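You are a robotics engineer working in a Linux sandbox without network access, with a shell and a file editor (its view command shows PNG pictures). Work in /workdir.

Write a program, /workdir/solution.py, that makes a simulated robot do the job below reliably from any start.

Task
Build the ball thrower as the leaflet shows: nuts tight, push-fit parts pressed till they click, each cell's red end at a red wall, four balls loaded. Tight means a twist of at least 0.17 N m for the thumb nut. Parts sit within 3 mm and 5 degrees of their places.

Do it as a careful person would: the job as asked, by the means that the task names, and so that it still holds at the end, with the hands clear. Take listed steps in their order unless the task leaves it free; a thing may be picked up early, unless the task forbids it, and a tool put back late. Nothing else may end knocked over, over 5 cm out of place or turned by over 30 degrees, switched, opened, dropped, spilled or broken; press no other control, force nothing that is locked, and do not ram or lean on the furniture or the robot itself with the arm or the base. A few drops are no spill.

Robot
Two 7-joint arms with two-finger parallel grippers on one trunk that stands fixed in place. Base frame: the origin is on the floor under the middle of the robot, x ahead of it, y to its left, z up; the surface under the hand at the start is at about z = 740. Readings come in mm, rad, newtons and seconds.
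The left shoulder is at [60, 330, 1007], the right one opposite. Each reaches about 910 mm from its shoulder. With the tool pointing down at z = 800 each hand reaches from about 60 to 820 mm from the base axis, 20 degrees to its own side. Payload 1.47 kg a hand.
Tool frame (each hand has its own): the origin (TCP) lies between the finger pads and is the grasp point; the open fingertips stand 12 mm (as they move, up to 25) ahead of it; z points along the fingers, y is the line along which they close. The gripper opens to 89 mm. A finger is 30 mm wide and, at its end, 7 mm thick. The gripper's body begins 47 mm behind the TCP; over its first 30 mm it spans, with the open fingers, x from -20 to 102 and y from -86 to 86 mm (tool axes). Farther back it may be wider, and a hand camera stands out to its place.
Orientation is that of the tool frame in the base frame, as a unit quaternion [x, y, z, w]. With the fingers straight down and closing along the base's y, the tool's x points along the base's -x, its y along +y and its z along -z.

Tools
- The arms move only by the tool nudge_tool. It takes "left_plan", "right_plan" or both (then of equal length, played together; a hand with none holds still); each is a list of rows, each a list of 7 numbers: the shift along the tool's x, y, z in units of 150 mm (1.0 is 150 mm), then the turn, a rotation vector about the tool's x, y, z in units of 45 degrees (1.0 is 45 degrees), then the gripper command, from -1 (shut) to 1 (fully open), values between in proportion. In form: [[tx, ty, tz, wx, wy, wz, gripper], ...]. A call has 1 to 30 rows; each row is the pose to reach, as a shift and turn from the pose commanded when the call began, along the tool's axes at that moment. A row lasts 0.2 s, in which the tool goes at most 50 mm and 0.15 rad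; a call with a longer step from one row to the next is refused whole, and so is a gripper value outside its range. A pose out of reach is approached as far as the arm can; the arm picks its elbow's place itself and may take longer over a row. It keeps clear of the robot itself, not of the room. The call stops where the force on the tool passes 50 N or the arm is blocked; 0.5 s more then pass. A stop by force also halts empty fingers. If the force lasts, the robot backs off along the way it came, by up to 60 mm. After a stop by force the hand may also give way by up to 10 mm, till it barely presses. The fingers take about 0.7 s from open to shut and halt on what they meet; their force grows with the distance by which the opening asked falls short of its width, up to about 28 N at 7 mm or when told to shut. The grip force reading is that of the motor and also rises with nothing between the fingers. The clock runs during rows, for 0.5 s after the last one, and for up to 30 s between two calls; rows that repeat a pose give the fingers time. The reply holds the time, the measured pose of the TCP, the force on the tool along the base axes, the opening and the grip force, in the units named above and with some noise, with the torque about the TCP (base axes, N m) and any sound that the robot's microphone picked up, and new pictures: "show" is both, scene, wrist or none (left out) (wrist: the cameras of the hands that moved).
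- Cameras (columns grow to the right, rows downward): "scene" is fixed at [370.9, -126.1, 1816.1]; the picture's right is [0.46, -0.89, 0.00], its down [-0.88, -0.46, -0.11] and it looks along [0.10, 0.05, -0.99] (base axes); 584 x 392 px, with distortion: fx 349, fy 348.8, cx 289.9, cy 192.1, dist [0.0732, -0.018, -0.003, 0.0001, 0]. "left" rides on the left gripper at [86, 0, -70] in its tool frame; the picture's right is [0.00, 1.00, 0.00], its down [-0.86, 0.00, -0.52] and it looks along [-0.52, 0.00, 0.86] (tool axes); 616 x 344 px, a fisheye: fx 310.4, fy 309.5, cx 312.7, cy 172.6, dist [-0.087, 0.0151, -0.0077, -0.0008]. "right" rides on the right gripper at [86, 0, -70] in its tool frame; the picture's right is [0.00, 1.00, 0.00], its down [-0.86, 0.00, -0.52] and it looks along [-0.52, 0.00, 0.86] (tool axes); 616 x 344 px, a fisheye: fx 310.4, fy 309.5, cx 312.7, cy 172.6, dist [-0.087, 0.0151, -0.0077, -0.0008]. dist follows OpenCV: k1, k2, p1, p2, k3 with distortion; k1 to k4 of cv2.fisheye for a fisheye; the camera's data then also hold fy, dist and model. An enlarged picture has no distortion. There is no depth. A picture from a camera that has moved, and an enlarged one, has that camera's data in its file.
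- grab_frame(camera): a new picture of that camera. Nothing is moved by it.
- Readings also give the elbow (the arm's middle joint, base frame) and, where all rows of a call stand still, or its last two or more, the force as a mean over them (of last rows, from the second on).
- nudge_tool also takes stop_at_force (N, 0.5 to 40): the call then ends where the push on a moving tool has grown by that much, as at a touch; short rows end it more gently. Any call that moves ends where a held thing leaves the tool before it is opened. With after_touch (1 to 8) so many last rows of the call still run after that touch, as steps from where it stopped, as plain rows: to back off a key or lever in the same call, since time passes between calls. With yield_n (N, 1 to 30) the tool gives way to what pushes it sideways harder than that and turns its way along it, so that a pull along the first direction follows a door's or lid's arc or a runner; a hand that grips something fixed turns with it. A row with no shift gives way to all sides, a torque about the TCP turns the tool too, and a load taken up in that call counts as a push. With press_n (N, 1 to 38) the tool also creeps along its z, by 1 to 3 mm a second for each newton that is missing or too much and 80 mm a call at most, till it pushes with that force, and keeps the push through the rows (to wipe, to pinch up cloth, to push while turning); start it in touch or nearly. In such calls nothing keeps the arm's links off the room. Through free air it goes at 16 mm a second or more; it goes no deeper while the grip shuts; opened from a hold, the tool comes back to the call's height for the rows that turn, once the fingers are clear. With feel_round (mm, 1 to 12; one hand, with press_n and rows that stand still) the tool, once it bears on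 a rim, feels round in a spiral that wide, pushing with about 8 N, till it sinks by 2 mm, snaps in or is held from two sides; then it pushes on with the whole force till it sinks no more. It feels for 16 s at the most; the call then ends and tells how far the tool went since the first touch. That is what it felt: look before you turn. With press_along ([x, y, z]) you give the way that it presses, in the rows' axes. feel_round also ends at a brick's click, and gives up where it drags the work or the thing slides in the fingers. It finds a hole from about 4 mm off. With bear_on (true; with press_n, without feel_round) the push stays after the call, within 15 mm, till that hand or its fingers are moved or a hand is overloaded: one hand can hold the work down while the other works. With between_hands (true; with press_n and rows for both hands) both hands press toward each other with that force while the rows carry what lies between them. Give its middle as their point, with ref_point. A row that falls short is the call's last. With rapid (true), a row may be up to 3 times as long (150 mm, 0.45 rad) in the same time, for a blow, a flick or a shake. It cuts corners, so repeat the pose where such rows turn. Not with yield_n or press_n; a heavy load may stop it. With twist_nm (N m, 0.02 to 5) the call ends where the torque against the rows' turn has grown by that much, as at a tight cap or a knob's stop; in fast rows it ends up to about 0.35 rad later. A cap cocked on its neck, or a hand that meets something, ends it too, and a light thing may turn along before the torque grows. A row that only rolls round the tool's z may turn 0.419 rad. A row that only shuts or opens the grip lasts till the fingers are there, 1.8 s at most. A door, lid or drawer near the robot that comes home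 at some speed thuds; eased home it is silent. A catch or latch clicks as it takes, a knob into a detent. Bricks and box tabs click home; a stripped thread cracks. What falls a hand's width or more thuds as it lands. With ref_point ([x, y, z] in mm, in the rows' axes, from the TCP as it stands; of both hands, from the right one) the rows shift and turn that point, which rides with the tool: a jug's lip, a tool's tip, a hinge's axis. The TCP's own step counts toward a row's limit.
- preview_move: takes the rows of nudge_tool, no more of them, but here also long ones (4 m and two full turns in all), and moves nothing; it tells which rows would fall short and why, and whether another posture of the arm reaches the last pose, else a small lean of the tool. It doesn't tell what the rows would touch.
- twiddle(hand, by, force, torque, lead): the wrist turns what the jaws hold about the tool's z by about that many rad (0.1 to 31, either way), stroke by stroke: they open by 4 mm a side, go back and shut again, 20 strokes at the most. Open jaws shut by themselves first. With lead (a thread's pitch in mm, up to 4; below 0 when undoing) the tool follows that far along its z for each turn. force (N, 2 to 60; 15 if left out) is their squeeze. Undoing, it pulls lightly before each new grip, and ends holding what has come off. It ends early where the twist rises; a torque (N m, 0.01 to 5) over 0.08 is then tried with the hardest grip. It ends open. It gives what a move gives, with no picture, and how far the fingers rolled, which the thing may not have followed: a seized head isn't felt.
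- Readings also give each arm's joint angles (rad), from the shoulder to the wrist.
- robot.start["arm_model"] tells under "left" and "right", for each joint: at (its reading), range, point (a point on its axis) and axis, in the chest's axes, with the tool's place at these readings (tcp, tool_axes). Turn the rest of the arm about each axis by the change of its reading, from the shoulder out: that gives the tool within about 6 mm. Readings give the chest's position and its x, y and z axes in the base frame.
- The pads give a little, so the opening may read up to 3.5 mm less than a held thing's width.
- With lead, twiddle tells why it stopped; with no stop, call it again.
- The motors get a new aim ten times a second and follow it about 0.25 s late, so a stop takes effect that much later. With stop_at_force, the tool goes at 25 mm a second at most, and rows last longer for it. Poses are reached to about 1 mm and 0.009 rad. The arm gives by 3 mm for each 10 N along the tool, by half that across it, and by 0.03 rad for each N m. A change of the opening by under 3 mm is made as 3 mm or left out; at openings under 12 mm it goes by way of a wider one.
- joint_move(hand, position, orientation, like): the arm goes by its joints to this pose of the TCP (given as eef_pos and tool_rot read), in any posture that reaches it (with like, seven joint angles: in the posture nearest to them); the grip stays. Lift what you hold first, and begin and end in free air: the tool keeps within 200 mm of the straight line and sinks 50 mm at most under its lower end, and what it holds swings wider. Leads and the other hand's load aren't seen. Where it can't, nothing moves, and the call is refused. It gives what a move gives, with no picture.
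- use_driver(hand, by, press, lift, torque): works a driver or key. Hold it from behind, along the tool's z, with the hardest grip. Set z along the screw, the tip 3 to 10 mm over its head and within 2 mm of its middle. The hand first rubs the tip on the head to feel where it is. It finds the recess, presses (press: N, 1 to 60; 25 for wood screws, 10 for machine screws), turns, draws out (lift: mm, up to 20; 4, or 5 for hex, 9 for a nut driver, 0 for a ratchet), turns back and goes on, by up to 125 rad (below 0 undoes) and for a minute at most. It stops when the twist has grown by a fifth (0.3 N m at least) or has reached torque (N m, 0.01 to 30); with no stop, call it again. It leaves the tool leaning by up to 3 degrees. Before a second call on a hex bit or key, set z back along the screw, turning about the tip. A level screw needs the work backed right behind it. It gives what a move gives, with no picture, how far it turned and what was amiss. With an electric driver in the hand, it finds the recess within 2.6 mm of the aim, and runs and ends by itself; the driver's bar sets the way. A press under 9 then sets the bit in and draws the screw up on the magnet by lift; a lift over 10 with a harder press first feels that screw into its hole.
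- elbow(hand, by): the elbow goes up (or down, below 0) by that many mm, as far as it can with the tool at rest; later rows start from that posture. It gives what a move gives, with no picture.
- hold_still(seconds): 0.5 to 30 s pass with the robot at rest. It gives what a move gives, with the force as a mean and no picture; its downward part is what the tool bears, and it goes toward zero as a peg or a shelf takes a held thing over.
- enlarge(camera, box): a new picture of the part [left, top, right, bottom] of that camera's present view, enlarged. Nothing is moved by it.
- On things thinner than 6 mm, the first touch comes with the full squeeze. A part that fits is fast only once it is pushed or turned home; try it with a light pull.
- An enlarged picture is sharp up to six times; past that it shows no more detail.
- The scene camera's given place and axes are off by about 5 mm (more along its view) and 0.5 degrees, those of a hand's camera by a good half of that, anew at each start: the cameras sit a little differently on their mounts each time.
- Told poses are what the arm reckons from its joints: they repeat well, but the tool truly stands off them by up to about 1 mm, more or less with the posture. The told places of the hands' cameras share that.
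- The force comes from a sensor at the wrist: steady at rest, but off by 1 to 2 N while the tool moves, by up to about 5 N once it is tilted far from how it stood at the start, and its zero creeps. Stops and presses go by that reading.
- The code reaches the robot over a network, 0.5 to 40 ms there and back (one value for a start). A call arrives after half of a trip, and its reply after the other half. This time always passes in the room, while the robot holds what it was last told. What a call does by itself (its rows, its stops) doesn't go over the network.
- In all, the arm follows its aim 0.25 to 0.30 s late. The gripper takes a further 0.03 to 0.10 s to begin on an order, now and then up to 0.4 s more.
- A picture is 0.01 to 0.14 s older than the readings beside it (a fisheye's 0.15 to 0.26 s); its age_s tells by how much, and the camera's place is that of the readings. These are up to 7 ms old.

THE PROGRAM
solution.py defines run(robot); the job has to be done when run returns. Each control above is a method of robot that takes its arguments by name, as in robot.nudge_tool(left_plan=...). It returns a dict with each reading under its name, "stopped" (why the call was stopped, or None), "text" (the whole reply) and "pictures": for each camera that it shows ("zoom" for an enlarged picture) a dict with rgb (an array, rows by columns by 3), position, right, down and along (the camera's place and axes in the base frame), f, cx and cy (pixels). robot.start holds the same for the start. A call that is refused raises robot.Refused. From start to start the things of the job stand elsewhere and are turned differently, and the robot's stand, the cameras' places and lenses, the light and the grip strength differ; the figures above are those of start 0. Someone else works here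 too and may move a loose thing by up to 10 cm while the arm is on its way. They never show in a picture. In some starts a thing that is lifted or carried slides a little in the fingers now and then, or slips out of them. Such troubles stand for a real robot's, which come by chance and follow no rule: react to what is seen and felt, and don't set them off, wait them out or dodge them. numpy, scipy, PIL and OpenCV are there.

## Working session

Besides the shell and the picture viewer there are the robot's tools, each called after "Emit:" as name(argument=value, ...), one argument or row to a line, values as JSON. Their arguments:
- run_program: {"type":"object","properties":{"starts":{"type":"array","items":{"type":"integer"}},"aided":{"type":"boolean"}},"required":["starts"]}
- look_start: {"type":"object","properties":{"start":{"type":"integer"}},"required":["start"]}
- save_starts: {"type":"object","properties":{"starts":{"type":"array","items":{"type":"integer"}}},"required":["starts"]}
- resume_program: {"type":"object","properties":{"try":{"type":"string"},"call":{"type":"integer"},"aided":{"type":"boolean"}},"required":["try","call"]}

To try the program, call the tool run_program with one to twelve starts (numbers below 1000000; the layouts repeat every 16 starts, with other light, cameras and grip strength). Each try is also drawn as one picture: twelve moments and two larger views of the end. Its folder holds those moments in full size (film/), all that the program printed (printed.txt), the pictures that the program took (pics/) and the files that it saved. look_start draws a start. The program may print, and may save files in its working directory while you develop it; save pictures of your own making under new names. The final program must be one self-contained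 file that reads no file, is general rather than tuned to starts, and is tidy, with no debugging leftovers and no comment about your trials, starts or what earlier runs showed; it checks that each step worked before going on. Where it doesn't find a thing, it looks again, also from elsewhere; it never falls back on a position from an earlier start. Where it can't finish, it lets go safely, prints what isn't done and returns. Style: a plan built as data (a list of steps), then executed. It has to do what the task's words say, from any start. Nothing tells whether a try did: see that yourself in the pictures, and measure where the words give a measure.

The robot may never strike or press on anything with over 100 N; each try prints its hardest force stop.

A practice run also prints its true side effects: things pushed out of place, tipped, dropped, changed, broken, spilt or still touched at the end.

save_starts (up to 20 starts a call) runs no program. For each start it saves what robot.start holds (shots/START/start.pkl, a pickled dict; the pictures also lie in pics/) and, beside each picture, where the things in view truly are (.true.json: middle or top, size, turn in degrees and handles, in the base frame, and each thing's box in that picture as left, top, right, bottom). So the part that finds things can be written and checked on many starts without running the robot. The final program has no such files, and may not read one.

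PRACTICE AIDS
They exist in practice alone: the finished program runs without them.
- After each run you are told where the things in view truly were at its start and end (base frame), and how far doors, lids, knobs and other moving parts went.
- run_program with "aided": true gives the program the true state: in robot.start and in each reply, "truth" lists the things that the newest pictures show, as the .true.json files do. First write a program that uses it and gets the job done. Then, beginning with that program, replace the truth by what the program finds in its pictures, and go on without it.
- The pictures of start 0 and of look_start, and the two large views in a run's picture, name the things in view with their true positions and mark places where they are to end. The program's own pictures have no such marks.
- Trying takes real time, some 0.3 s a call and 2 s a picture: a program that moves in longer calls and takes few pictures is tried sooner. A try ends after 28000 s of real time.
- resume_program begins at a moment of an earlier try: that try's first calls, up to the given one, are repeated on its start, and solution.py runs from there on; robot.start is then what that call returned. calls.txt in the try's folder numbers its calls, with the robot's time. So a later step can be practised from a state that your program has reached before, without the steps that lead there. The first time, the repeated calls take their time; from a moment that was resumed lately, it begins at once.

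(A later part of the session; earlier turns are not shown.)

```bash
cd /workdir && cat src/00_head.py src/30_view.py src/32_fit.py src/34_find.py
```

```text
"""Builds the ball thrower as its leaflet shows."""
import functools
import itertools
from dataclasses import dataclass, field

import cv2
import numpy as np
from scipy.spatial.transform import Rotation


# ---------------------------------------------------------------- pictures

# Each colour against the mat's: the logs of red / green, of blue / green and of the brightness, with their spreads.
TINTS = {WOOD: ((0.45, -0.02, 0.55), (0.12, 0.1, 0.35)), GREY: ((0.31, 0.24, -0.15), (0.13, 0.11, 0.4)),
         DARK: ((0.25, 0.19, -0.95), (0.2, 0.13, 0.4)), WHITE: ((0.25, 0.22, 0.8), (0.11, 0.09, 0.35)),
         RED: ((1.1, 0.2, 0.3), (0.3, 0.15, 0.5)), ORANGE: ((0.93, -0.6, 0.4), (0.2, 0.22, 0.5)),
         YELLOW: ((0.38, -0.75, 0.3), (0.15, 0.3, 0.5)), LIME: ((-0.07, -0.5, 0.5), (0.13, 0.17, 0.4)),
         TEAL: ((-0.52, 0.27, 0.3), (0.2, 0.13, 0.45)), BLUE: ((-0.05, 0.85, 0.2), (0.28, 0.25, 0.55)),
         MAT: ((0.0, 0.0, -0.1), (0.07, 0.06, 0.35))}


class View:
    """One picture and its camera; told is where the robot says that the camera was, mount corrects that."""

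    def __init__(self, picture, mount=Pose(), mat=(-0.24, -0.2, 4.5)):
        self.rgb = np.ascontiguousarray(picture["rgb"])
        axes = np.stack([picture[k] for k in ("right", "down", "along")], 1)
        self.told = Pose(picture["position"], Rotation.from_matrix(axes).as_matrix())
        self.camera = self.told * mount
        self.focal = np.array([picture["f"], picture.get("fy", picture["f"])], float)
        self.centre = np.array([picture["cx"], picture["cy"]], float)
        self.model, self.dist = picture.get("model"), picture.get("dist")
        self.size = np.array(self.rgb.shape[1::-1])
        self.smooth = {}
        logs = np.log(self.blurred(0.7 if self.model else 1.5) + 8)
        self.tones = np.dstack([logs[..., 0] - logs[..., 1], logs[..., 2] - logs[..., 1], logs.max(-1)])
        self.mat, some = np.array(mat), self.tones[::4, ::4].reshape(-1, 3)
        for _ in range(4):
            green = np.linalg.norm(some[:, :2] - self.mat[:2], axis=1) < 0.13
            if green.mean() > 0.02:
                self.mat = np.median(some[green], 0)

    def gains(self):
        """For each colour and pixel, from -1 to 1: whether the pixel has that colour rather than another."""
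        tones = np.moveaxis(self.tones - np.float32(self.mat), -1, 0).copy()
        likely = np.zeros((MAT + 1, *tones.shape[1:]), np.float32)
        for colour, (means, spreads) in TINTS.items():
            likely[colour] = np.exp(-0.5 * sum(((tone - mean) / spread) ** 2 for tone, mean, spread in zip(tones, means, spreads)))
        rivals = likely.sum(0) - likely + 0.012
        for colour, kin in ((GREY, DARK), (DARK, GREY), (YELLOW, ORANGE), (ORANGE, YELLOW), (WHITE, GREY)):
            rivals[colour] -= 0.9 * likely[kin]
        gains = (likely - rivals) / (likely + rivals)
        gains[ANY] = -0.3 * gains[MAT]
        return gains

    def sample(self, maps, points, layer=0):
        """The maps' values where these points appear; 0 outside the picture."""
        pixels = self.project(points)
        u, v = np.moveaxis(np.clip(pixels + 0.5, 0, self.size - 1).astype(int), -1, 0)
        return maps.reshape(-1, *self.size[::-1])[layer, v, u] * self.within(pixels, 0)

    def project(self, points, camera=None):
        camera = camera or self.camera
        q = (points - camera.p) @ camera.R
        if self.model == "fisheye":
            r = np.hypot(q[..., 0], q[..., 1]) + 1e-9
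            t = np.arctan2(r, q[..., 2])
            bent = t * np.polyval([*self.dist[::-1], 1], np.minimum(t, 1.15) ** 2)
            flat = q[..., :2] * (np.where(t < 1.15, bent, 50) / r)[..., None]
        else:
            flat = q[..., :2] / np.maximum(q[..., 2:], 1e-3)
            if self.model:
                flat = flat * np.polyval([self.dist[1], self.dist[0], 1], np.minimum((flat ** 2).sum(-1), 1.5))[..., None]
        return flat * self.focal + self.centre

    def within(self, pixels, margin=3):
        return ((pixels > margin) & (pixels < self.size - 1 - margin)).all(-1)

    def scale(self, point):
        """Pixels for a millimetre at that point."""
        return self.focal[0] / np.linalg.norm(point - self.camera.p)

    def blurred(self, sigma):
        sigma = max(0.7, round(sigma * 2) / 2)
        if sigma not in self.smooth:
            self.smooth[sigma] = cv2.GaussianBlur(self.rgb.astype(np.float32), (0, 0), sigma)
        return self.smooth[sigma]

    def steps(self, pixels, normals, reach, sigma):
        """Offsets along the normals (px), and how sharply the colour changes there."""
        pitch = max(0.5, sigma / 2)
        offsets = np.arange(-np.ceil(reach / pitch) - 2, np.ceil(reach / pitch) + 3) * pitch
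        profile = 0
        for aside in (-1.5 * sigma, 0, 1.5 * sigma):
            at = (pixels + aside * normals[:, ::-1] * [1, -1])[:, None] + offsets[:, None] * normals[:, None]
            profile = profile + cv2.remap(self.blurred(sigma), at.astype(np.float32), None, cv2.INTER_LINEAR,
                                          borderMode=cv2.BORDER_REPLICATE)
        change = (profile[:, 2:] - profile[:, :-2]) / (profile.mean(1, keepdims=True) + 75)
        return offsets[1:-1], np.linalg.norm(change, axis=-1) * max(sigma, 1) / (2 * pitch)


def edge_points(view, shape, pose, others, most=700):
    """The shape's edge points that the view can see (in the shape's frame), with their tangents."""
    points, tangents, seen = shape.outline(pose.inverse()(view.camera.p))
    index = np.flatnonzero(seen & view.within(view.project(pose(points)), 6))
    index = index[::len(index) // (2 * most) + 1]
    index = index[~hidden(pose(points[index]), view.camera.p, [(shape, pose), *others])]
    return points[index], tangents[index]


def edges_across(view, pixels, normals, scale, reach, keep):
    """The sharpest edges within reach along each normal: their offsets (mm) and how plain they are (0 to 1)."""
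    offsets, sharp = view.steps(pixels, normals, reach * scale, float(np.clip(0.2 * scale, 0.7, 2.0)))
    a, b, c = sharp[:, :-2], sharp[:, 1:-1], sharp[:, 2:]
    height = np.where((b >= a) & (b > c), b, 0)
    place = offsets[1:-1] + np.clip(0.5 * (a - c) / (a - 2 * b + c - 1e-9), -0.5, 0.5) * (offsets[1] - offsets[0])
    best = np.argsort(-height, 1)[:, :keep]
    height = np.take_along_axis(height, best, 1)
    plain = 0.7 * np.clip((height - 0.012) / 0.03, 0, 1) + 0.3 * np.clip((height - 0.04) / 0.1, 0, 1)
    return np.take_along_axis(place, best, 1) / scale, plain


def best_state(slopes, places, plain, state, reach):
    """Searches for the state (in units of the spread) that lays the most model edges on picture edges."""
    chance = np.random.default_rng(0)
    grid = np.arange(-reach - 1, reach + 1.01, 0.08)
    rows, tried = np.arange(len(slopes)), state[None]
    for blur, stride, children in ((0.9, 0.5 * reach, 1500), (0.8, 0.8, 40), (0.6, 0.6, 40), (0.45, 0.4, 40),
                                   (0.3, 0.25, 40), (0.25, 0.15, 40)):
        table = (plain[..., None] * np.exp(-0.5 * ((grid - places[..., None]) / blur) ** 2)).max(1)
        table[:, [0, -1]] = 0
        shape = np.linalg.cholesky(np.linalg.inv(np.eye(6) + 2 * slopes.T @ slopes / (len(slopes) * stride ** 2)))
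        steps = chance.standard_normal((children, len(tried), 6)) @ shape.T
        tried = np.vstack([tried, (tried + steps).reshape(-1, 6)])
        index = np.clip(((tried - state) @ slopes.T - grid[0]) / 0.08 + 0.5, 0, len(grid) - 1).astype(int)
        merit = table[rows, index].mean(1) - 0.006 * (tried ** 2).sum(1)
        tried = tried[np.argsort(-merit)[:16]]
    return tried[0]


def fit(view, shape, guess, spread, others=(), reach=4.0, axes=np.eye(3), start=None):
    """Fits a shape's edges to a picture. spread: the guess's likely error along (mm) and about (degrees) the axes.

    Returns the pose and the share of the edges that the picture bears out.
    """
    spread = np.r_[spread[:3], np.radians(spread[3:])]
    both, about = np.kron(np.eye(2), axes), guess(shape.middle)
    state, weights = np.zeros(6), np.zeros(1)
    if start is not None:
        state = both.T @ np.r_[start(shape.middle) - about, Rotation.from_matrix(start.R @ guess.R.T).as_rotvec()] / spread

    def posed(state):
        return guess.changed(both @ (state * spread), about)

    for wide in (reach, 0, 0) if reach < 2.5 else (reach, 1.5, 0, 0):
        pose = posed(state)
        points, tangents = edge_points(view, shape, pose, others, 250 if wide else 700)
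        if len(points) < 12:
            return pose, 0.0
        pixels, scale = view.project(pose(points)), view.scale(pose(points).mean(0))
        normals = unit(view.project(pose(points + 0.1 * tangents)) - pixels)[:, ::-1] * [1, -1]
        slopes = np.stack([((view.project(posed(state + nudge)(points)) - pixels) * normals).sum(1)
                           for nudge in 0.01 * np.eye(6)], 1) / (0.01 * scale)
        places, plain = edges_across(view, pixels, normals, scale, wide + 1, 6 if wide else 3)
        if wide:
            state = best_state(slopes, places, plain, state, wide)
            continue
        first, blur = state, max(0.17, 0.6 / scale)
        for _ in range(5):
            misses = places - (slopes @ (state - first))[:, None]
            merit = plain / (1 + (misses / blur) ** 2) ** 2
            weights, misses = merit.max(1), misses[np.arange(len(misses)), merit.argmax(1)]
            trust = weights / (0.25 * blur) ** 2 * min(1.0, 40 / (weights.sum() + 1e-9))
            state = state + np.linalg.solve(slopes.T @ (slopes * trust[:, None]) + np.eye(6),
                                            slopes.T @ (trust * misses) - state)
    return posed(state), float(weights.mean())


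# ---------------------------------------------------------------- finding parts by their colours

def resting(shape, R, at, level):
    """The shape turned by R, with its middle over the point at and its lowest point on the level."""
    lowest = (shape.points @ R[2]).min()
    return Pose([*(at[:2] - (R @ shape.middle)[:2]), level - lowest], R)


@functools.lru_cache(maxsize=None)
def rests(kind):
    """The turns in which a part can lie on a flat top, the one that it has in the thrower first."""
    points = kind.shape.points - kind.shape.points.mean(0)
    chance, found = np.random.default_rng(0), [kind.upright]
    for up in (Z, -Z, X, -X, Y, -Y) if kind.period else (Z, -Z, X):
        for stride in np.repeat((0.1, 0.05, 0.02, 0.005), 3):
            tried = unit(np.vstack([up, up + stride * chance.standard_normal((30, 3)) * (1, bool(kind.period), 1)]))
            up = tried[np.argmax((points @ tried.T).min(0))]
        if all(angle_between(up, R[2]) > 25 for R in found) and kind is not BALL:
            found.append(Rotation.align_vectors([Z], [up])[0].as_matrix())
    return found


def laid_flat(kind, pose, eye, level):
    """The pose in which it would lie flat on the level and look nearly the same from the eye, or None."""
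    if kind is BALL:
        pose = Pose(pose.p)
    for up in (R[2] for R in rests(kind)):
        if not kind.period:
            up = np.r_[unit(pose.R[2, :2]) * np.hypot(*up[:2]), up[2]]
        if angle_between(up, pose.R[2]) < 15:
            R, middle = Rotation.align_vectors([Z], [pose.R @ up])[0].as_matrix() @ pose.R, pose(kind.shape.middle)
            height = resting(kind.shape, R, middle, level)(kind.shape.middle)[2]
            return resting(kind.shape, R, eye + (middle - eye) * (height - eye[2]) / (middle[2] - eye[2]), level)
    return None


def unexplained(view, solids):
    """The view's gain for every colour, less what the known solids account for."""
    gains, known = view.gains, np.zeros(view.size[::-1], bool)
    for shape, pose in solids:
        points = pose(shape.points)
        pixels = view.project(points)
        inside = view.within(pixels, -10)
        if inside.any():
            reach = (shape.step + 1.5) * view.scale(points[inside].mean(0)) + 1
            for colour in set(shape.colours[inside]):
                dots = np.ones(known.shape, np.uint8)
                dots[tuple(np.clip(pixels[inside & (shape.colours == colour)], 0, view.size - 1).astype(int).T[::-1])] = 0
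                known |= (cv2.distanceTransform(dots, cv2.DIST_L2, 3) < reach) & (gains[colour] > -0.5)
    return np.where(known, np.minimum(gains, 0), gains)


def colour_spots(view, gains, kind, grid, count):
    """Those points of the grid at which the part's main colour shows most, the best first."""
    if not len(grid):
        return []
    area = (kind.shape.colours == kind.colour).sum() * kind.shape.step ** 2
    radius = np.sqrt(area / 4 / np.pi)
    blur = 0.45 * radius * view.scale(grid[np.argmin(np.linalg.norm(grid - view.camera.p, axis=1))])
    merit = view.sample(cv2.GaussianBlur(np.maximum(gains[kind.colour], 0), (0, 0), blur), grid)
    merit *= view.sample(gains[kind.colour], grid) > 0
    spots = []
    while len(spots) < count and merit.max() > 0.12:
        spots.append(grid[merit.argmax()])
        merit[np.linalg.norm(grid - spots[-1], axis=1) < max(1.5 * radius, kind.shape.radius)] = 0
    return spots


@functools.lru_cache(maxsize=None)
def aspects(kind):
    """Some of a part's skin about its middle, directions all round, and how much of each bit shows from each."""
    shape, k = kind.shape, np.arange(160) + 0.5
    up, round_about = 1 - 2 * k / len(k), k * np.pi * (3 - 5 ** 0.5)
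    ways = np.stack([np.sqrt(1 - up ** 2) * np.cos(round_about), np.sqrt(1 - up ** 2) * np.sin(round_about), up], 1)
    some = np.random.default_rng(0).choice(len(shape.points), 1500 if kind is BASE else 600)
    points, normals = shape.points[some], shape.normals[some]
    shown = np.array([np.maximum(normals @ way, 0) * ~shape.hides(points + 0.3 * normals, 2000 * way) for way in ways])
    kept = shown[up > 0.5 if kind is BASE else up > -1].max(0) > 0.3
    return points[kept] - shape.middle, shape.colours[some][kept], ways, shown[:, kept] / shown.sum(1).mean()


def colour_poses(view, gains, kind, spot, turns, levels, loose=False):
    """Poses that explain the colours round a spot, the best first, each with how well its colours show (-1 to 1).

    A loose part may lean any way and lie at any height.
    """
    shape, eye, chance = kind.shape, view.camera.p, np.random.default_rng(0)
    points, colours, ways, shown = aspects(kind)
    anchors, ray = points[colours == kind.colour], unit(spot - eye)
    starts = [resting(shape, turn(Z, yaw) @ R, spot, level) for R in turns for level in levels
              for yaw in range(0, 360 if kind.period or loose or abs(R[2, 2]) < 0.9 else 1, 45)]
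    R, p = np.array([pose.R for pose in starts])[:, None], np.array([pose(shape.middle) for pose in starts])[:, None]
    for stride, children in ((1, 80), (0.7, 30), (0.5, 30), (0.3, 30), (0.2, 30), (0.1, 30), (0.05, 30)):
        dice = chance.standard_normal((len(R), children, 7)) * stride
        dice[:, 0] = 0
        twist = dice[..., :3] * (0.35 * loose, 0.35 * loose, 0.3)
        R = Rotation.from_rotvec(twist.reshape(-1, 3)).as_matrix().reshape(*twist.shape, 3) @ R
        if stride == 1:
            anchor = (R @ anchors[chance.integers(len(anchors), size=R.shape[:2])][..., None])[..., 0]
            p = eye + ray * ((p + anchor - eye)[..., 2:] / ray[2]) - anchor
        p = p + 0.3 * min(shape.radius, 80) * dice[..., 3:6] * (stride < 1, stride < 1, 0) + 15 * loose * dice[..., 6:] * ray
        weight = shown[(np.einsum("abij,abi->abj", R, eye - p) @ ways.T).argmax(-1)]
        total = dot(weight, view.sample(gains, p[:, :, None] + points @ np.swapaxes(R, -1, -2), colours))
        merit = total * (np.linalg.norm(spot - eye) / np.linalg.norm(p - eye, axis=-1)) ** 2
        share = total / (weight @ np.where(colours == ANY, 0.15, 1))
        best = merit.argmax(1)
        merit, share, R, p = (each[np.arange(len(best)), best] for each in (merit, share, R, p))
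        order = np.argsort(-merit)[:max(8, len(merit) * 2 // 3)]
        share, R, p = share[order], R[order, None], p[order, None]
    found = []
    for value, R, p in zip(share, R[:, 0], p[:, 0]):
        pose = Pose(p - R @ shape.middle, R)
        if all(np.any(np.greater(kind.nearest(other, pose).gap(pose), (5, 15))) for _, other in found):
            found.append((value, pose))
    return found


def agreement(view, shape, pose, others):
    """The share of the shape's skin in view that has its colour there, and the share of it that is in view."""
    some = np.flatnonzero(shape.colours != ANY)
    some = some[::len(some) // 1200 + 1]
    points = pose(shape.points[some])
    weight = np.maximum((shape.normals[some] @ pose.R.T * unit(view.camera.p - points)).sum(1) - 0.15, 0)
    weight[weight > 0] *= ~hidden(points[weight > 0], view.camera.p, [(shape, pose)])
    whole = weight.sum() + 1e-9
    weight *= view.within(view.project(points))
    weight[weight > 0] *= ~hidden(points[weight > 0], view.camera.p, others)
    gains = view.sample(view.gains, points, shape.colours[some])
    return float(weight @ (gains + 1) / 2 / (weight.sum() + 1e-9)), float(weight.sum() / whole)
```

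```bash
cd /workdir && cat src/40_arm.py src/50_bench.py
```

```text
# ---------------------------------------------------------------- the arms

FULL_OPENING = 88.8
CAMERA = Pose((86, 0, -70), turn(Y, -31.13) @ turn(Z, 90))


class Trouble(Exception):
    """A step did not go as planned."""


def down(yaw=0.0, pitch=0.0):
    """The tool pointing down: at yaw 0 its camera is on the robot's side; a pitch below 0 leans the fingers away."""
    return turn(Z, yaw) @ np.diag([-1.0, 1.0, -1.0]) @ turn(Y, pitch)


def lean_and_yaw(R):
    """Splits a tool's orientation into its lean from straight down (a rotation vector) and its yaw."""
    lean = unit(np.cross(-Z, R[:, 2])) * np.radians(angle_between(-Z, R[:, 2]))
    upright = Rotation.from_rotvec(-lean).as_matrix() @ R
    return lean, float(np.degrees(np.arctan2(-upright[1, 0], -upright[0, 0])))


class Arm:
    """One arm with its gripper and camera. aim is the pose that it was last told to keep."""

    def __init__(self, robot, side, readings):
        self.robot, self.side, self.readings = robot, side, readings
        self.sign = 1 if side == "left" else -1
        self.model = {key: np.array(value) for key, value in readings["arm_model"][side].items()}
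        self.chest = Pose(readings["chest position"], np.transpose(readings["chest axes"]))
        self.shoulder = self.chest(self.model["point"][0])
        self.aim, self.opening = self.pose, min(self.width, FULL_OPENING)
        self.mount, self.calibrated, self.lens = Pose(), False, View(readings["pictures"][side])
        self.green = self.lens.mat
        self.clicked = False

    @property
    def pose(self):
        return Pose(self.readings[self.side + "_eef_pos"],
                    Rotation.from_quat(self.readings[self.side + "_tool_rot"]).as_matrix())

    @property
    def width(self):
        return self.readings[self.side + "_grip_width"]

    @property
    def angles(self):
        return self.readings[self.side + "_joint angles"]

    @property
    def twist(self):
        """The torque about the tool's z."""
        return float(self.readings[self.side + "_moment"] @ self.pose.R[:, 2])

    def call(self, name, **arguments):
        try:
            reply = getattr(self.robot, name)(**arguments)
        except self.robot.Refused as refusal:
            raise Trouble(f"the {self.side} arm refused: {refusal}") from None
        self.readings.update(reply)
        for line in reply["text"].splitlines():
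            if line.startswith("heard") and ("snap" in line or "pop" in line):
                self.clicked = line.rfind("snap") > line.rfind("pop")
        return reply

    def holds(self, width):
        return 0.7 * width < self.width < width + 3

    def posture(self, tool):
        """At poses of the tool: the distance from shoulder to wrist, the wrist's bend and its wind (0 to 360)."""
        along = tool.R[..., 2]
        heel = forearm = tool.p - 247 * along - self.shoulder
        for _ in range(3):
            out = unit(forearm - along * dot(forearm, along)[..., None])
            wrist = heel - 76 * out
            stretch = np.linalg.norm(wrist, axis=-1, keepdims=True)
            dip = np.arccos(np.minimum(1, (351.2 ** 2 + stretch ** 2 - 297.6 ** 2) / (2 * 351.2 * stretch))) + 0.22
            forearm = np.cos(dip) * wrist + np.sin(dip) * stretch * unit(wrist * wrist[..., 2:] - Z * stretch ** 2)
        wind = np.degrees(np.arctan2(dot(out, tool.R[..., 1]), -dot(out, tool.R[..., 0])))
        return stretch[..., 0], angle_between(forearm, along), (-self.sign * wind) % 360

    def strain(self, tool):
        """How awkward these poses are for the arm; infinite where they are out of reach."""
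        stretch, bend, wind = self.posture(tool)
        possible = (230 < stretch) & (stretch < 636) & (14 < bend) & (bend < 165) & (8 < wind) & (wind < 345)
        near_limits = np.maximum([(stretch - 620) / 10, (25 - bend) / 10, (35 - wind) / 8], 0).sum(0)
        return np.where(possible, stretch / 300 + abs(wind - 70) / 150 + near_limits, np.inf)

    def upright_angles(self, tool):
        """The joint angles that reach that pose with the elbow straight above the line from shoulder to wrist."""
        way, goal = tool.p - self.shoulder, self.chest.inverse() * tool
        angles = np.array([-self.sign * np.arctan2(way[1], way[0]), 0.3, 0, 1.7, 0, 1.2,
                           np.radians(self.posture(tool)[2]) - np.pi])
        for _ in range(25):
            link, points, axes = Pose(), [], []
            for point, axis, angle in zip(self.model["point"], self.model["axis"], angles - self.model["at"]):
                points.append(link(point))
                axes.append(link.R @ axis)
                link = link * Pose().changed(np.r_[0, 0, 0, axis * angle], point)
            tcp = link * Pose(self.model["tcp"], self.model["tool_axes"].T)
            miss = np.r_[(goal.p - tcp.p) / 300, Rotation.from_matrix(goal.R @ tcp.R.T).as_rotvec()]
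            slopes = np.hstack([np.cross(axes, tcp.p - points) / 300, axes]).T * [1, 1, 0, 1, 1, 1, 1]
            angles += np.clip(slopes.T @ np.linalg.solve(slopes @ slopes.T + 0.003 * np.eye(6), miss), -0.3, 0.3)
        return angles

    def swing(self, goal):
        """Goes by the joints, which also sets the elbow upright again."""
        self.call("joint_move", hand=self.side, position=goal.p.tolist(), like=self.upright_angles(goal).tolist(),
                  orientation=Rotation.from_matrix(goal.R).as_quat().tolist())
        self.aim = self.pose

    def play(self, poses, **options):
        """One call of nudge_tool through these poses."""
        back, grip = self.aim.inverse(), float(np.clip(2 * self.opening / FULL_OPENING - 1, -1, 1))
        rows = [[*(back(pose.p) / 150), *(Rotation.from_matrix(back.R @ pose.R).as_rotvec() * 4 / np.pi), grip]
                for pose in poses]
        reply = self.call("nudge_tool", **{self.side + "_plan": np.array(rows).tolist()}, **options)
        off, askew = poses[-1].gap(self.pose)
        if reply["stopped"] or "press_n" in options or off > 6 or askew > 3:
            self.aim = self.pose
        else:
            self.aim = poses[-1].blend(self.pose, 0.4)
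        return reply

    def move(self, *corners, pace=45.0, rest=0, **options):
        """Straight lines through the corners, pace mm a row; rest: rows to stand still at the end."""
        poses = [self.aim]
        for corner in corners:
            last = poses[-1]
            far, angle = last.gap(corner)
            count = max(1, int(np.ceil(max(far / pace, angle / 8))))
            poses += [last.blend(corner, (k + 1) / count) for k in range(count)]
        poses = poses[1:] + poses[-1:] * rest
        while poses:
            count = next((k for k, pose in enumerate(poses[:30]) if self.aim.gap(pose)[1] > 165), 30)
            reply = self.play(poses[:count], **options)
            poses = [] if reply["stopped"] else poses[count:]
        return reply

    def go(self, *corners, **options):
        """A move through free air, which has to arrive."""
        reply = self.move(*corners, **options)
        off, askew = corners[-1].gap(self.pose)
        if reply["stopped"] or off > 6 or askew > 3:
            raise Trouble(f"the {self.side} hand did not arrive ({reply['stopped'] or 'out of reach'})")

    def creep(self, *corners, pace=3.0, force=4.0):
        """A slow move, reckoned from where the tool truly is, that ends at a touch. Tells whether there was one."""
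        self.aim = self.pose
        return bool(self.move(*corners, pace=pace, stop_at_force=force)["stopped"])

    def press(self, force, feel=0):
        """Pushes straight down; the tool gives way sideways, or else feels round that far for a way in."""
        way = {"feel_round": feel} if feel else {"yield_n": 1.5}
        self.play([self.aim] * 7, press_n=force, press_along=(self.aim.R.T @ -Z).tolist(), **way)

    def sweep(self, start, goal):
        """Corners from one pose to another that turn the wrist the way round that stays within its range."""
        (lean0, yaw0), (lean1, yaw1) = lean_and_yaw(start.R), lean_and_yaw(goal.R)
        wound = np.degrees(self.angles[6]) + 180
        change = self.sign * (self.posture(goal)[2] - wound)
        change += wrap(yaw1 - yaw0 - change)
        count = int(abs(change) / 60) + 1
        return [Pose(start.p + share * (goal.p - start.p),
                     Rotation.from_rotvec(lean0 + share * (lean1 - lean0)).as_matrix() @ down(yaw0 + share * change))
                for share in np.arange(1, count + 1) / count]

    def roll_room(self):
        """How far (rad) the wrist can still roll backward and forward."""
        wound = -self.sign * self.angles[6]
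        return -2.8 - wound, 2.8 - wound

    def roll(self, angle, sink=0.0, pace=0.41, **options):
        """Rolls the tool about its z (rad) while it sinks along it."""
        count = int(abs(angle) / pace) + 1
        shares = np.arange(1, count + 1) / count
        return self.play([self.aim * Pose(share * sink * Z, turn(Z, np.degrees(share * angle))) for share in shares],
                         **options)

    def grip(self, opening):
        self.opening = opening
        aim = self.aim
        self.play([aim])
        self.aim = aim

    @property
    def fingers(self):
        return hand_shape(round(self.width), False), self.pose

    def calibrate(self, view):
        """Finds the open fingers in a picture, which tells where the camera truly sits."""
        view.camera = view.told
        tool = view.told * CAMERA.inverse()
        seen, support = fit(view, hand_shape(FULL_OPENING, False), tool, (3, 3, 3, 0.3, 0.3, 0.3), reach=9, axes=tool.R)
        if support > 0.4:
            self.mount, self.calibrated = Pose((tool.p - seen.p) @ view.told.R), True
        view.camera = view.told * self.mount

    def look(self):
        view = View(self.call("grab_frame", camera=self.side)["pictures"][self.side], self.mount, self.green)
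        self.green = view.mat
        return view

    def look_at(self, points):
        """An enlarged picture that holds these points."""
        pixels = self.lens.project(points, self.pose * CAMERA * self.mount)
        pixels = np.clip(pixels, 0, self.lens.size)
        size = np.clip(np.ptp(pixels, axis=0), 90, 300)
        low = np.clip((pixels.min(0) + pixels.max(0) - size) / 2, 0, self.lens.size - size)
        reply = self.call("enlarge", camera=self.side, box=[int(edge) for edge in (*low, *(low + size))])
        return View(reply["pictures"]["zoom"], self.mount, self.green)


# ---------------------------------------------------------------- what is on the bench

@dataclass(eq=False)
class Thing:
    kind: Kind
    state: str = "lost"    # lost, loose, held or fitted
    pose: Pose = None      # where it was last seen
    flat: bool = True      # whether it lies flat on the mat
    step: Step = None      # the step that it is fitted for
    home: bool = False     # whether it has clicked, or is tight

    @property
    def solid(self):
        return self.kind.shape, self.pose

    @property
    def middle(self):
        return self.pose(self.kind.shape.middle)

    def corners(self, margin=0.0):
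        return self.pose(self.kind.shape.corners(margin))


@dataclass
class Sighting:
    """A part's pose as a picture shows it."""
    kind: Kind
    pose: Pose
    flat: bool
    support: float    # the share of its edges that the picture bears out
    match: float      # the share of its skin that has the right colour
    in_view: float    # the share of its skin that is neither hidden nor outside the picture

    @property
    def merit(self):
        return (self.support + 0.5 * self.match + 0.08 * self.flat) * min(1, 0.3 + self.in_view)

    @property
    def likely(self):
        return self.support > 0.62 * self.kind.usual and self.match > 0.55 and self.in_view > 0.2

    @property
    def sure(self):
        return self.likely and self.support > 0.82 * self.kind.usual


class Bench:
    """The mat and the kit, as far as they have been seen."""

    def __init__(self):
        self.base = Thing(BASE)
        self.things = [self.base] + [Thing(step.kind) for step in PLAN]
        self.levels, self.floor = [], np.stack(np.meshgrid(np.arange(150, 1000, 4.0), np.arange(-800, 800, 4.0)), -1)
        self.bare = np.zeros(self.floor.shape[:2], bool)
        self.mat = self.mat_size = None

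    @property
    def level(self):
        """The height of the mat's top."""
        return float(np.median(self.levels)) if self.levels else TABLE + 5

    @property
    def grid(self):
        return np.dstack([self.floor, np.full(self.bare.shape, self.level)])

    def those(self, *states, kind=None):
        return [thing for thing in self.things if thing.state in states and kind in (None, thing.kind)]

    def solids(self, *but):
        return [thing.solid for thing in self.those("loose", "fitted") if thing not in but]

    def missing(self):
        return [kind for kind in KINDS if self.those("lost", kind=kind)]

    # ---- the mat

    def note_mat(self, view):
        """Notes where the bare mat shows, and the oblong that all of it fills: its x runs to the right, its y away."""
        grid = self.grid
        green = view.sample(view.gains, grid, MAT) * (unit(view.camera.p - grid)[..., 2] > 0.4) > 0.5
        self.bare |= cv2.morphologyEx(green.astype(np.uint8), cv2.MORPH_OPEN, np.ones((3, 3))) > 0
        count, patches, stats, _ = cv2.connectedComponentsWithStats(cv2.dilate(self.bare.astype(np.uint8), np.ones((5, 5))))
        if count > 1:
            cells = self.floor[(patches == 1 + stats[1:, cv2.CC_STAT_AREA].argmax()) & self.bare]
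            middle, size, heading = cv2.minAreaRect(cells.astype(np.float32))
            self.mat = Pose((*middle, self.level), turn(Z, wrap(heading + 90 * (size[0] > size[1]), 180) - 90))
            self.mat_size = np.array([max(size), min(size)])

    def off_mat(self, points):
        return (abs(self.mat.inverse()(points)[..., :2]) - self.mat_size / 2).max(-1)

    def into_leaflet(self, points):
        """How far the points reach into the room behind the mat, where the leaflet leans."""
        _, back, up = np.moveaxis(self.mat.inverse()(points), -1, 0)
        return back - self.mat_size[1] / 2 - 25 - 0.25 * up

    def fresh_gains(self, view, solids):
        """The view's gains for what is not known yet; wood counts only within the mat, for the table is wooden too."""
        corners = np.array([(-1, -1), (1, -1), (1, 1), (-1, 1), (-1, -1)]) * self.mat_size / 2
        rim = np.vstack([np.linspace([*a, 0], [*b, 0], 40) for a, b in zip(corners, corners[1:])])
        within = cv2.fillPoly(np.zeros(view.size[::-1], np.uint8),
                              [np.clip(view.project(self.mat(rim)), -3000, 3000).astype(np.int32)], 1)
        gains = unexplained(view, solids)
        gains[WOOD][within == 0] = -0.5
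        return gains

    def free_spots(self, part):
        """Bare places on the mat with room for the part and for the fingers."""
        taken = ~self.bare
        for thing in self.those("loose", "fitted"):
            if thing is not part:
                local = thing.pose.inverse()(np.dstack([self.floor, np.full(taken.shape, thing.middle[2])]))
                taken |= ((local > thing.kind.shape.low - 5) & (local < thing.kind.shape.high + 5)).all(-1)
        room = 4 * cv2.distanceTransform((~taken).astype(np.uint8), cv2.DIST_L2, 5)
        spots = []
        while room.max() > part.kind.shape.radius + 8 and len(spots) < 10:
            spots.append(self.grid.reshape(-1, 3)[room.argmax()])
            room[np.linalg.norm(self.floor - spots[-1][:2], axis=-1) < 50] = 0
        return spots

    # ---- the base

    def thrower(self, *but):
        return Assembly([(BASE.shape, Pose())] + [(thing.kind.shape, self.base.pose.inverse() * thing.pose)
                                                   for thing in self.those("fitted") if thing not in but and thing.kind is not BALL])

    def set_base(self, seen):
        """Puts the base, and with it all that is fitted, level on the mat where it was seen."""
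        self.levels.append(seen.p[2])
        pose = Pose((*seen.p[:2], self.level), turn(Z, seen.heading))
        for thing in self.those("fitted"):
            thing.pose = pose * self.base.pose.inverse() * thing.pose
        for thing in self.those("loose"):
            thing.pose = thing.pose.raised(self.level - self.base.pose.p[2]) if self.base.pose else thing.pose
        self.base.pose, self.base.state = pose, "loose"

    def measure_base(self, view, others, *but, doubt=1):
        """The base's pose as this picture shows it; others: solids that are in the way."""
        others = others + self.solids(self.base, *self.those("fitted"), *but)
        for spread, reach in (((2, 2, doubt, 0.2, 0.2, 0.5), 4), ((8, 8, doubt, 0.2, 0.2, 3), 14)):
            seen, support = fit(view, self.thrower(*but), self.base.pose, spread, others, reach)
            if support > 0.3:
                self.set_base(seen)
                return seen
        self.base.state = "lost"
        raise Trouble("the base is not where it was")

    def misfit(self, part, step):
        """How far the part is from that step's place: sideways, upward and in degrees."""
        seat = part.kind.nearest(self.base.pose * step.seat, part.pose)
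        off = part.middle - seat(part.kind.shape.middle)
        return float(np.hypot(*off[:2])), float(off[2]), seat.gap(part.pose)[1]

    def seated(self, step):
        """The part that is in that step's seat, or None."""
        for part in self.those("fitted", "loose", kind=step.kind):
            if part.step is step and part.state == "fitted":
                return part
        for part in self.those("loose", kind=step.kind):
            aside, above, askew = self.misfit(part, step)
            if aside < (12 if step.fall else 3) and -5 - step.inside < above < step.inside and askew < 6:
                part.state, part.step = "fitted", step
                return part
        return None

    # ---- the loose parts

    def measure(self, view, kind, guess, others, doubt=3.0):
        """Fits a loose part, both as lying flat on the mat and as propped up."""
        tries = [(guess, (doubt, doubt, doubt, 3, 3, 5), False)]
        flat = laid_flat(kind, guess, view.camera.p, self.level)
        if flat:
            tries.append((flat, (doubt, doubt, 0.1 if self.levels else 4, 0.1, 0.1, 5), True))
        sightings = []
        for pose, spread, flat in tries:
            pose, support = fit(view, self.thrower() if kind is BASE else kind.shape, pose, spread, others, doubt + 2)
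            sightings.append(Sighting(kind, pose, flat, support, *agreement(view, kind.shape, pose, others)))
        return max(sightings, key=lambda sighting: sighting.merit)

    def identify(self, view, kind, guess, turns, others):
        """The best reading of an enlarged picture as a part of that kind, somewhere near the guess."""
        gains, ticks = self.fresh_gains(view, others), np.linspace(-1, 1, 41) * kind.shape.radius
        near = guess(kind.coloured) + np.stack(np.meshgrid(ticks, ticks, [0]), -1).reshape(-1, 3)
        guesses = [guess]
        for spot in colour_spots(view, gains, kind, near, 1):
            guesses += [pose for _, pose in colour_poses(view, gains, kind, spot, turns, self.tops(spot))[:2 + len(turns)]]
            if len(turns) > 1:
                guesses += [pose for _, pose in colour_poses(view, gains, kind, spot, turns, self.tops(spot), True)[:2]]
        best = self.best_of(view, kind, guesses, others)
        if kind.period == 360 and abs(best.pose.R[2, 2]) > 0.9 and best.match > 0.5 and best.support < 0.95 * kind.usual:
            spins = range(0, 360, 20 if kind is FEEDER else 180)
            best = self.best_of(view, kind, [best.pose * Pose(R=turn(Z, spin)) for spin in spins], others)
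        return best

    def best_of(self, view, kind, guesses, others):
        return max((self.measure(view, kind, guess, others, 3 + kind.shape.radius / 25) for guess in guesses),
                   key=lambda sighting: sighting.merit)

    def tops(self, spot):
        """The heights at which something may lie there."""
        if self.base.state == "loose" and (abs(self.base.pose.inverse()(spot)[:2]) < BASE.shape.high[:2] + 15).all():
            return [self.level, self.level + DECK]
        return [self.level if self.off_mat(spot) < 10 else TABLE]

    def forget_gone(self, view, fingers):
        """Gives up the loose things that the picture plainly shows are no longer in their places."""
        for thing in self.those("loose"):
            steep = unit(view.camera.p - thing.middle)[2] > 0.6
            if thing is not self.base and steep and view.scale(thing.middle) * thing.kind.shape.radius > 14:
                match, in_view = agreement(view, *thing.solid, [fingers, *self.solids(thing)])
                if in_view > 0.7 and match < 0.25:
                    thing.state = "lost"

    def discover(self, arm, view, tumbled):
        """Looks for the missing things in the arm's wide picture, and checks each find in an enlarged one."""
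        for kind in self.missing():
            turns = rests(kind)[:None if tumbled and kind is not BASE else 1]
            others = [arm.fingers, *self.solids(*(self.those("fitted") if kind is BASE else ()))]
            gains, sightings = self.fresh_gains(view, others), []
            grid = self.grid.reshape(-1, 3) + (0 if tumbled else kind.coloured[2]) * Z
            grid = grid[(unit(view.camera.p - grid)[:, 2] > 0.66) & (self.into_leaflet(grid) < 10)
                        & (self.off_mat(grid) < (300 if tumbled else 40))]
            for spot in colour_spots(view, gains, kind, grid, len(self.those("lost", kind=kind)) + 2):
                share, guess = colour_poses(view, gains, kind, spot, turns, self.tops(spot))[0]
                if share > 0.15 and sum(each.sure for each in sightings) < len(self.those("lost", kind=kind)):
                    found = [(kind.shape, each.pose) for each in sightings if each.sure]
                    if clearance(guess(kind.shape.middle)[None], found) > 3:
                        close = arm.look_at(guess(kind.shape.corners(10)))
                        sightings.append(self.identify(close, kind, guess, turns, others + found))
            for sighting in sorted(sightings, key=lambda each: -each.merit):
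                self.adopt(sighting)

    def adopt(self, sighting):
        kind, middle = sighting.kind, sighting.pose(sighting.kind.shape.middle)
        lost = self.those("lost", kind=kind)
        if not (lost and sighting.likely and sighting.in_view > 0.65):
            return
        if kind is BASE:
            self.set_base(sighting.pose)
        elif clearance(middle[None], self.solids()) > 1:
            thing = min(lost, key=lambda thing: np.linalg.norm(thing.middle - middle) if thing.pose else np.inf)
            thing.state, thing.pose, thing.flat = "loose", sighting.pose, sighting.flat
```

```bash
cd /workdir && cat src/55_moves.py
```

```text
# ---------------------------------------------------------------- choosing poses and ways for the hands

def cheapest(costs, surcharge, tries=24):
    """The least cost and its index, once surcharge(index) is added; that is worked out only where it matters."""
    best = (np.inf, None)
    for place in np.argsort(costs, axis=None)[:tries]:
        index = np.unravel_index(place, costs.shape)
        if costs[index] >= best[0]:
            break
        best = min(best, (costs[index] + surcharge(index), index), key=lambda option: option[0])
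    return best


@functools.lru_cache(maxsize=None)
def holds(kind, count):
    """The ways to hold a part by its first grips: the tool's poses in its frame, their widths and their costs."""
    found = []
    for (order, grip), flip, pitch, aside in itertools.product(
            enumerate(kind.grips[:count]), (0, 180) if kind.period == 360 else (0,), range(-180, 180, 10), (0, -5, 5, -9, 9)):
        R = down(grip.spin + flip, pitch)
        for rank, depth in enumerate(grip.depths):
            pose = Pose(grip.point + R @ [aside, 0, depth - finger_reach(grip.width)], R)
            found.append((pose, grip.width, 0.5 * order + 0.8 * rank + abs(aside) / 8))
    poses, widths, costs = zip(*found)
    return Pose.stack(poses), np.array(widths), np.array(costs)


@dataclass
class Grasp:
    """A way to carry a part from the pose source to the pose target; hold is the tool's pose in the part's frame."""
    cost: float = np.inf
    arm: Arm = None
    hold: Pose = None
    width: float = 0
    source: Pose = None
    target: Pose = None

    @property
    def lean(self):
        """How far the tool leans at the target (degrees)."""
        return angle_between((self.target * self.hold).R[:, 2], -Z)


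class Planner:
    def __init__(self, bench, arms):
        self.bench, self.arms = bench, arms

    def crowding(self, tool, openings, solids):
        """How tight the room is for the hand on its way down to that pose; infinite if it would touch something."""
        bench = self.bench
        points = np.vstack([tool(hand_shape(round(opening)).points) for opening in openings])
        near_leaflet = max(0, bench.into_leaflet(points[::5]).max())
        points = points[points[:, 2] < bench.level + 250]
        room = clearance(np.vstack([points, points[::3] + 20 * Z, points[::3] + 45 * Z]), solids)
        return np.inf if room < 0.6 else 3 / room - 3 / 8 + near_leaflet / 8

    def effort(self, arm, tools, widths, rise):
        """What it costs the arm to stand at these poses and that far above them, with the fingers widths apart."""
        lean, roll = angle_between(tools.R[..., 2], -Z), abs(tools.R[..., 2, 1])
        lowest = (tools.p[..., 2] + tools.R[..., 2, 2] * (finger_reach(widths) - 0.6)
                  - 15 * abs(tools.R[..., 2, 0]) - (widths / 2 + 6) * roll)
        possible = (lean < 56) & (roll < 0.3) & (lowest > self.bench.level + 1)
        strain = np.full(lean.shape, np.inf)
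        strain[possible] = np.maximum(arm.strain(tools[possible]), arm.strain(tools[possible].raised(rise)))
        return strain + lean / 15 + 5 * roll

    def grasp(self, part, pose, targets, rise, grips=None, afterwards=None):
        """The best way to take the part from that pose to one of the targets, which it has to come down on from rise.

        grips: how many of its grips may serve; afterwards: what each target costs later on.
        """
        kind, solids = part.kind, self.bench.solids(part)
        hold, widths, own = holds(kind, grips)
        sources = Pose.stack(kind.likenesses(Pose(pose.p) if kind is BALL else pose))
        picks = np.array([self.effort(arm, sources[None] * hold[:, None], widths[:, None], 45) for arm in self.arms])
        usable = np.isfinite(picks).any((0, 2))
        if not (usable.any() and targets):
            return Grasp()
        hold, widths, own, picks = hold[usable], widths[usable], own[usable], picks[:, usable]
        ends = Pose.stack([each for target in targets for each in kind.likenesses(target)])
        puts = np.array([self.effort(arm, ends[None] * hold[:, None], widths[:, None], rise) for arm in self.arms])
        puts += 0 if afterwards is None else np.repeat(afterwards, len(ends.p) // len(targets))
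        least, chosen = own + picks.min(-1) + puts.min(-1), {}

        def surcharge(index):
            held, width = hold[index[1]], widths[index[1]]
            if clearance(held(hand_shape(round(width + 3)).points), [(kind.shape, Pose())]) < 0.5:
                return np.inf
            pick, source = cheapest(picks[index], lambda k: self.crowding(sources[k] * held, (width, width + 14), solids))
            if source is None:
                return np.inf
            put, end = cheapest(puts[index], lambda k: self.crowding(ends[k] * held, (width, width + 8), solids))
            chosen[index] = source, end
            return own[index[1]] + pick + put - least[index]

        cost, index = cheapest(least, surcharge, 150)
        if index is None:
            return Grasp()
        source, end = chosen[index]
        return Grasp(cost, self.arms[index[0]], hold[index[1]], widths[index[1]], sources[source], ends[end])

    def relay(self, part, fitter):
        """A grasp that sets the part down on the mat: where the fitter can take it, or else at least nearer to upright."""
        kind, spots = part.kind, self.bench.free_spots(part)
        for R in sorted(rests(kind), key=kind.tilt):
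            if kind.tilt(R) > max(1, kind.tilt(part.pose.R) - 40):
                break
            yaws = range(0, 360, 30) if kind.period or abs(R[2, 2]) < 0.9 else [0]
            targets = [resting(kind.shape, turn(Z, yaw) @ R, spot, self.bench.level) for spot in spots for yaw in yaws]
            afterwards = None if kind.tilt(R) > 1 else [
                self.effort(fitter.arm, Pose.stack(kind.likenesses(target)) * fitter.hold, fitter.width, 45).min()
                for target in targets]
            grasp = self.grasp(part, part.pose, targets, 20, afterwards=afterwards)
            if grasp.arm:
                return grasp
        return Grasp()

    def next_move(self, step, patient):
        """The part to take for that step, the grasp, and whether that brings it to its seat.

        If patient, it would rather be set down and taken afresh than be fitted with a leaning hand.
        """
        seat, rise = self.bench.base.pose * step.handover, step.entry + 12
        parts = sorted(self.bench.those("loose", kind=step.kind), key=lambda part: step.kind.tilt(part.pose.R))
        part, direct = min(((part, self.grasp(part, part.pose, [seat], rise, 1)) for part in parts),
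                           key=lambda option: option[1].cost)
        if not direct.arm or patient and direct.lean > 15 and step.kind is not BALL:
            fitter = self.grasp(part, seat.raised(rise), [seat], rise, 1)
            if fitter.arm and not (direct.arm and direct.lean < fitter.lean + 15):
                relay = self.relay(part, fitter)
                if relay.arm:
                    return part, relay, False
        if not direct.arm:
            part.state = "lost"
            raise Trouble(f"neither hand can take the {step.kind.name} to its seat")
        return part, direct, True

    def stand(self, tools, opening, solids, arms=None, costs=0.0):
        """The best arm and the best of the poses for a hand to stand at."""
        arms = arms or self.arms
        efforts = np.array([arm.strain(tools) + costs for arm in arms])
        _, index = cheapest(efforts, lambda index: self.crowding(tools[index[1:]], (opening,), solids), 60)
        if index is None:
            raise Trouble("neither hand can get there")
        return arms[index[0]], tools[index[1:]]

    def viewpoint(self, point, distance, avoid=(), arms=None):
        """An arm and a pose from which its camera sees the point well, from another side than the cameras to avoid."""
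        sight = CAMERA.p + distance * np.array([-0.326, 0, 0.946])
        turns = [down(yaw, pitch) for yaw in range(0, 360, 15) for pitch in (-30, -15, 0, 15, 30)]
        tools = Pose.stack([Pose(point - R @ sight, R) for R in turns])
        rays = unit(tools.R @ (sight - CAMERA.p))
        costs = angle_between(rays, -Z) / 40 + angle_between(tools.R[..., 2], -Z) / 40
        for eye in avoid:
            costs = costs + np.maximum(0, 30 - angle_between(rays, point - eye)) / 10
        return self.stand(tools, FULL_OPENING, self.bench.solids(), arms, costs)

    def overhead(self, point):
        """An arm and a pose in which its camera stands straight over the point."""
        turns = [down(yaw, pitch) for yaw in range(0, 360, 15) for pitch in (15, 25)]
        return self.stand(Pose.stack([Pose(point + 115 * Z - R @ CAMERA.p, R) for R in turns]), FULL_OPENING,
                          self.bench.solids())

    def fingertips(self, part, arms=None):
        """An arm and a pose in which its fingertips touch the part where it can be pressed."""
        x, z, gap = part.step.top
        point = self.bench.base.pose(np.add(part.step.place, (x, 0, z + self.bench.misfit(part, part.step)[1])))
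        turns = [down(yaw, pitch) for yaw in range(0, 360, 15) for pitch in (0, -10, 10, -20, 20, -30, 30)]
        tools = Pose.stack([Pose(point - R @ (-14 * np.sign(R[2, 0].round(3)), 0, finger_reach(gap) - 0.6), R) for R in turns])
        return self.stand(tools, gap, self.bench.solids(part), arms, angle_between(tools.R[..., 2], -Z) / 5)

    def route(self, arm, goal, load=None):
        """Corners of a way up, over everything and down to the goal. load: a held shape and its pose in the tool's frame.

        A load is carried low; an empty hand gives the loose things a wide berth, since they may have been moved.
        """
        start, body = arm.aim, hand_shape(round(arm.opening)).points[::5]
        if load:
            body = np.vstack([body, load[1](load[0].points[::7])])
        way = [start, *arm.sweep(start, goal)]
        count = int(max(start.gap(goal)[0] / 25, 4 * len(way)) / (len(way) - 1)) + 1
        way = [start] + [a.blend(b, (k + 1) / count) for a, b in zip(way, way[1:]) for k in range(count)]
        bodies = np.array([pose(body) for pose in way])
        lifts = np.maximum(0, self.bench.level + 35 - bodies[..., 2].min(1))
        for thing in self.bench.things:
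            if thing.pose and thing.state != "held":
                low, high = thing.corners().min(0), thing.corners().max(0)
                margin = 25 if load or thing.state == "fitted" else 125
                over = ((bodies[..., :2] > low[:2] - margin) & (bodies[..., :2] < high[:2] + margin)).all(-1)
                lifts = np.maximum(lifts, np.where(over, high[2] + 18 - bodies[..., 2], 0).max(1))
        heights = lifts + [pose.p[2] for pose in way]
        for a, b in itertools.combinations(range(len(way)), 2):
            heights[a:b + 1] = np.maximum(heights[a:b + 1], np.linspace(heights[a], heights[b], b - a + 1))
        way = [pose.raised(height - pose.p[2]) for pose, height in zip(way, heights)]
        rise = way[:1] * 2 if heights[0] > start.p[2] + 1 else []
        fall = [way[-1], goal] if heights[-1] > goal.p[2] + 1 else []
        return rise + way[1:] + fall
```

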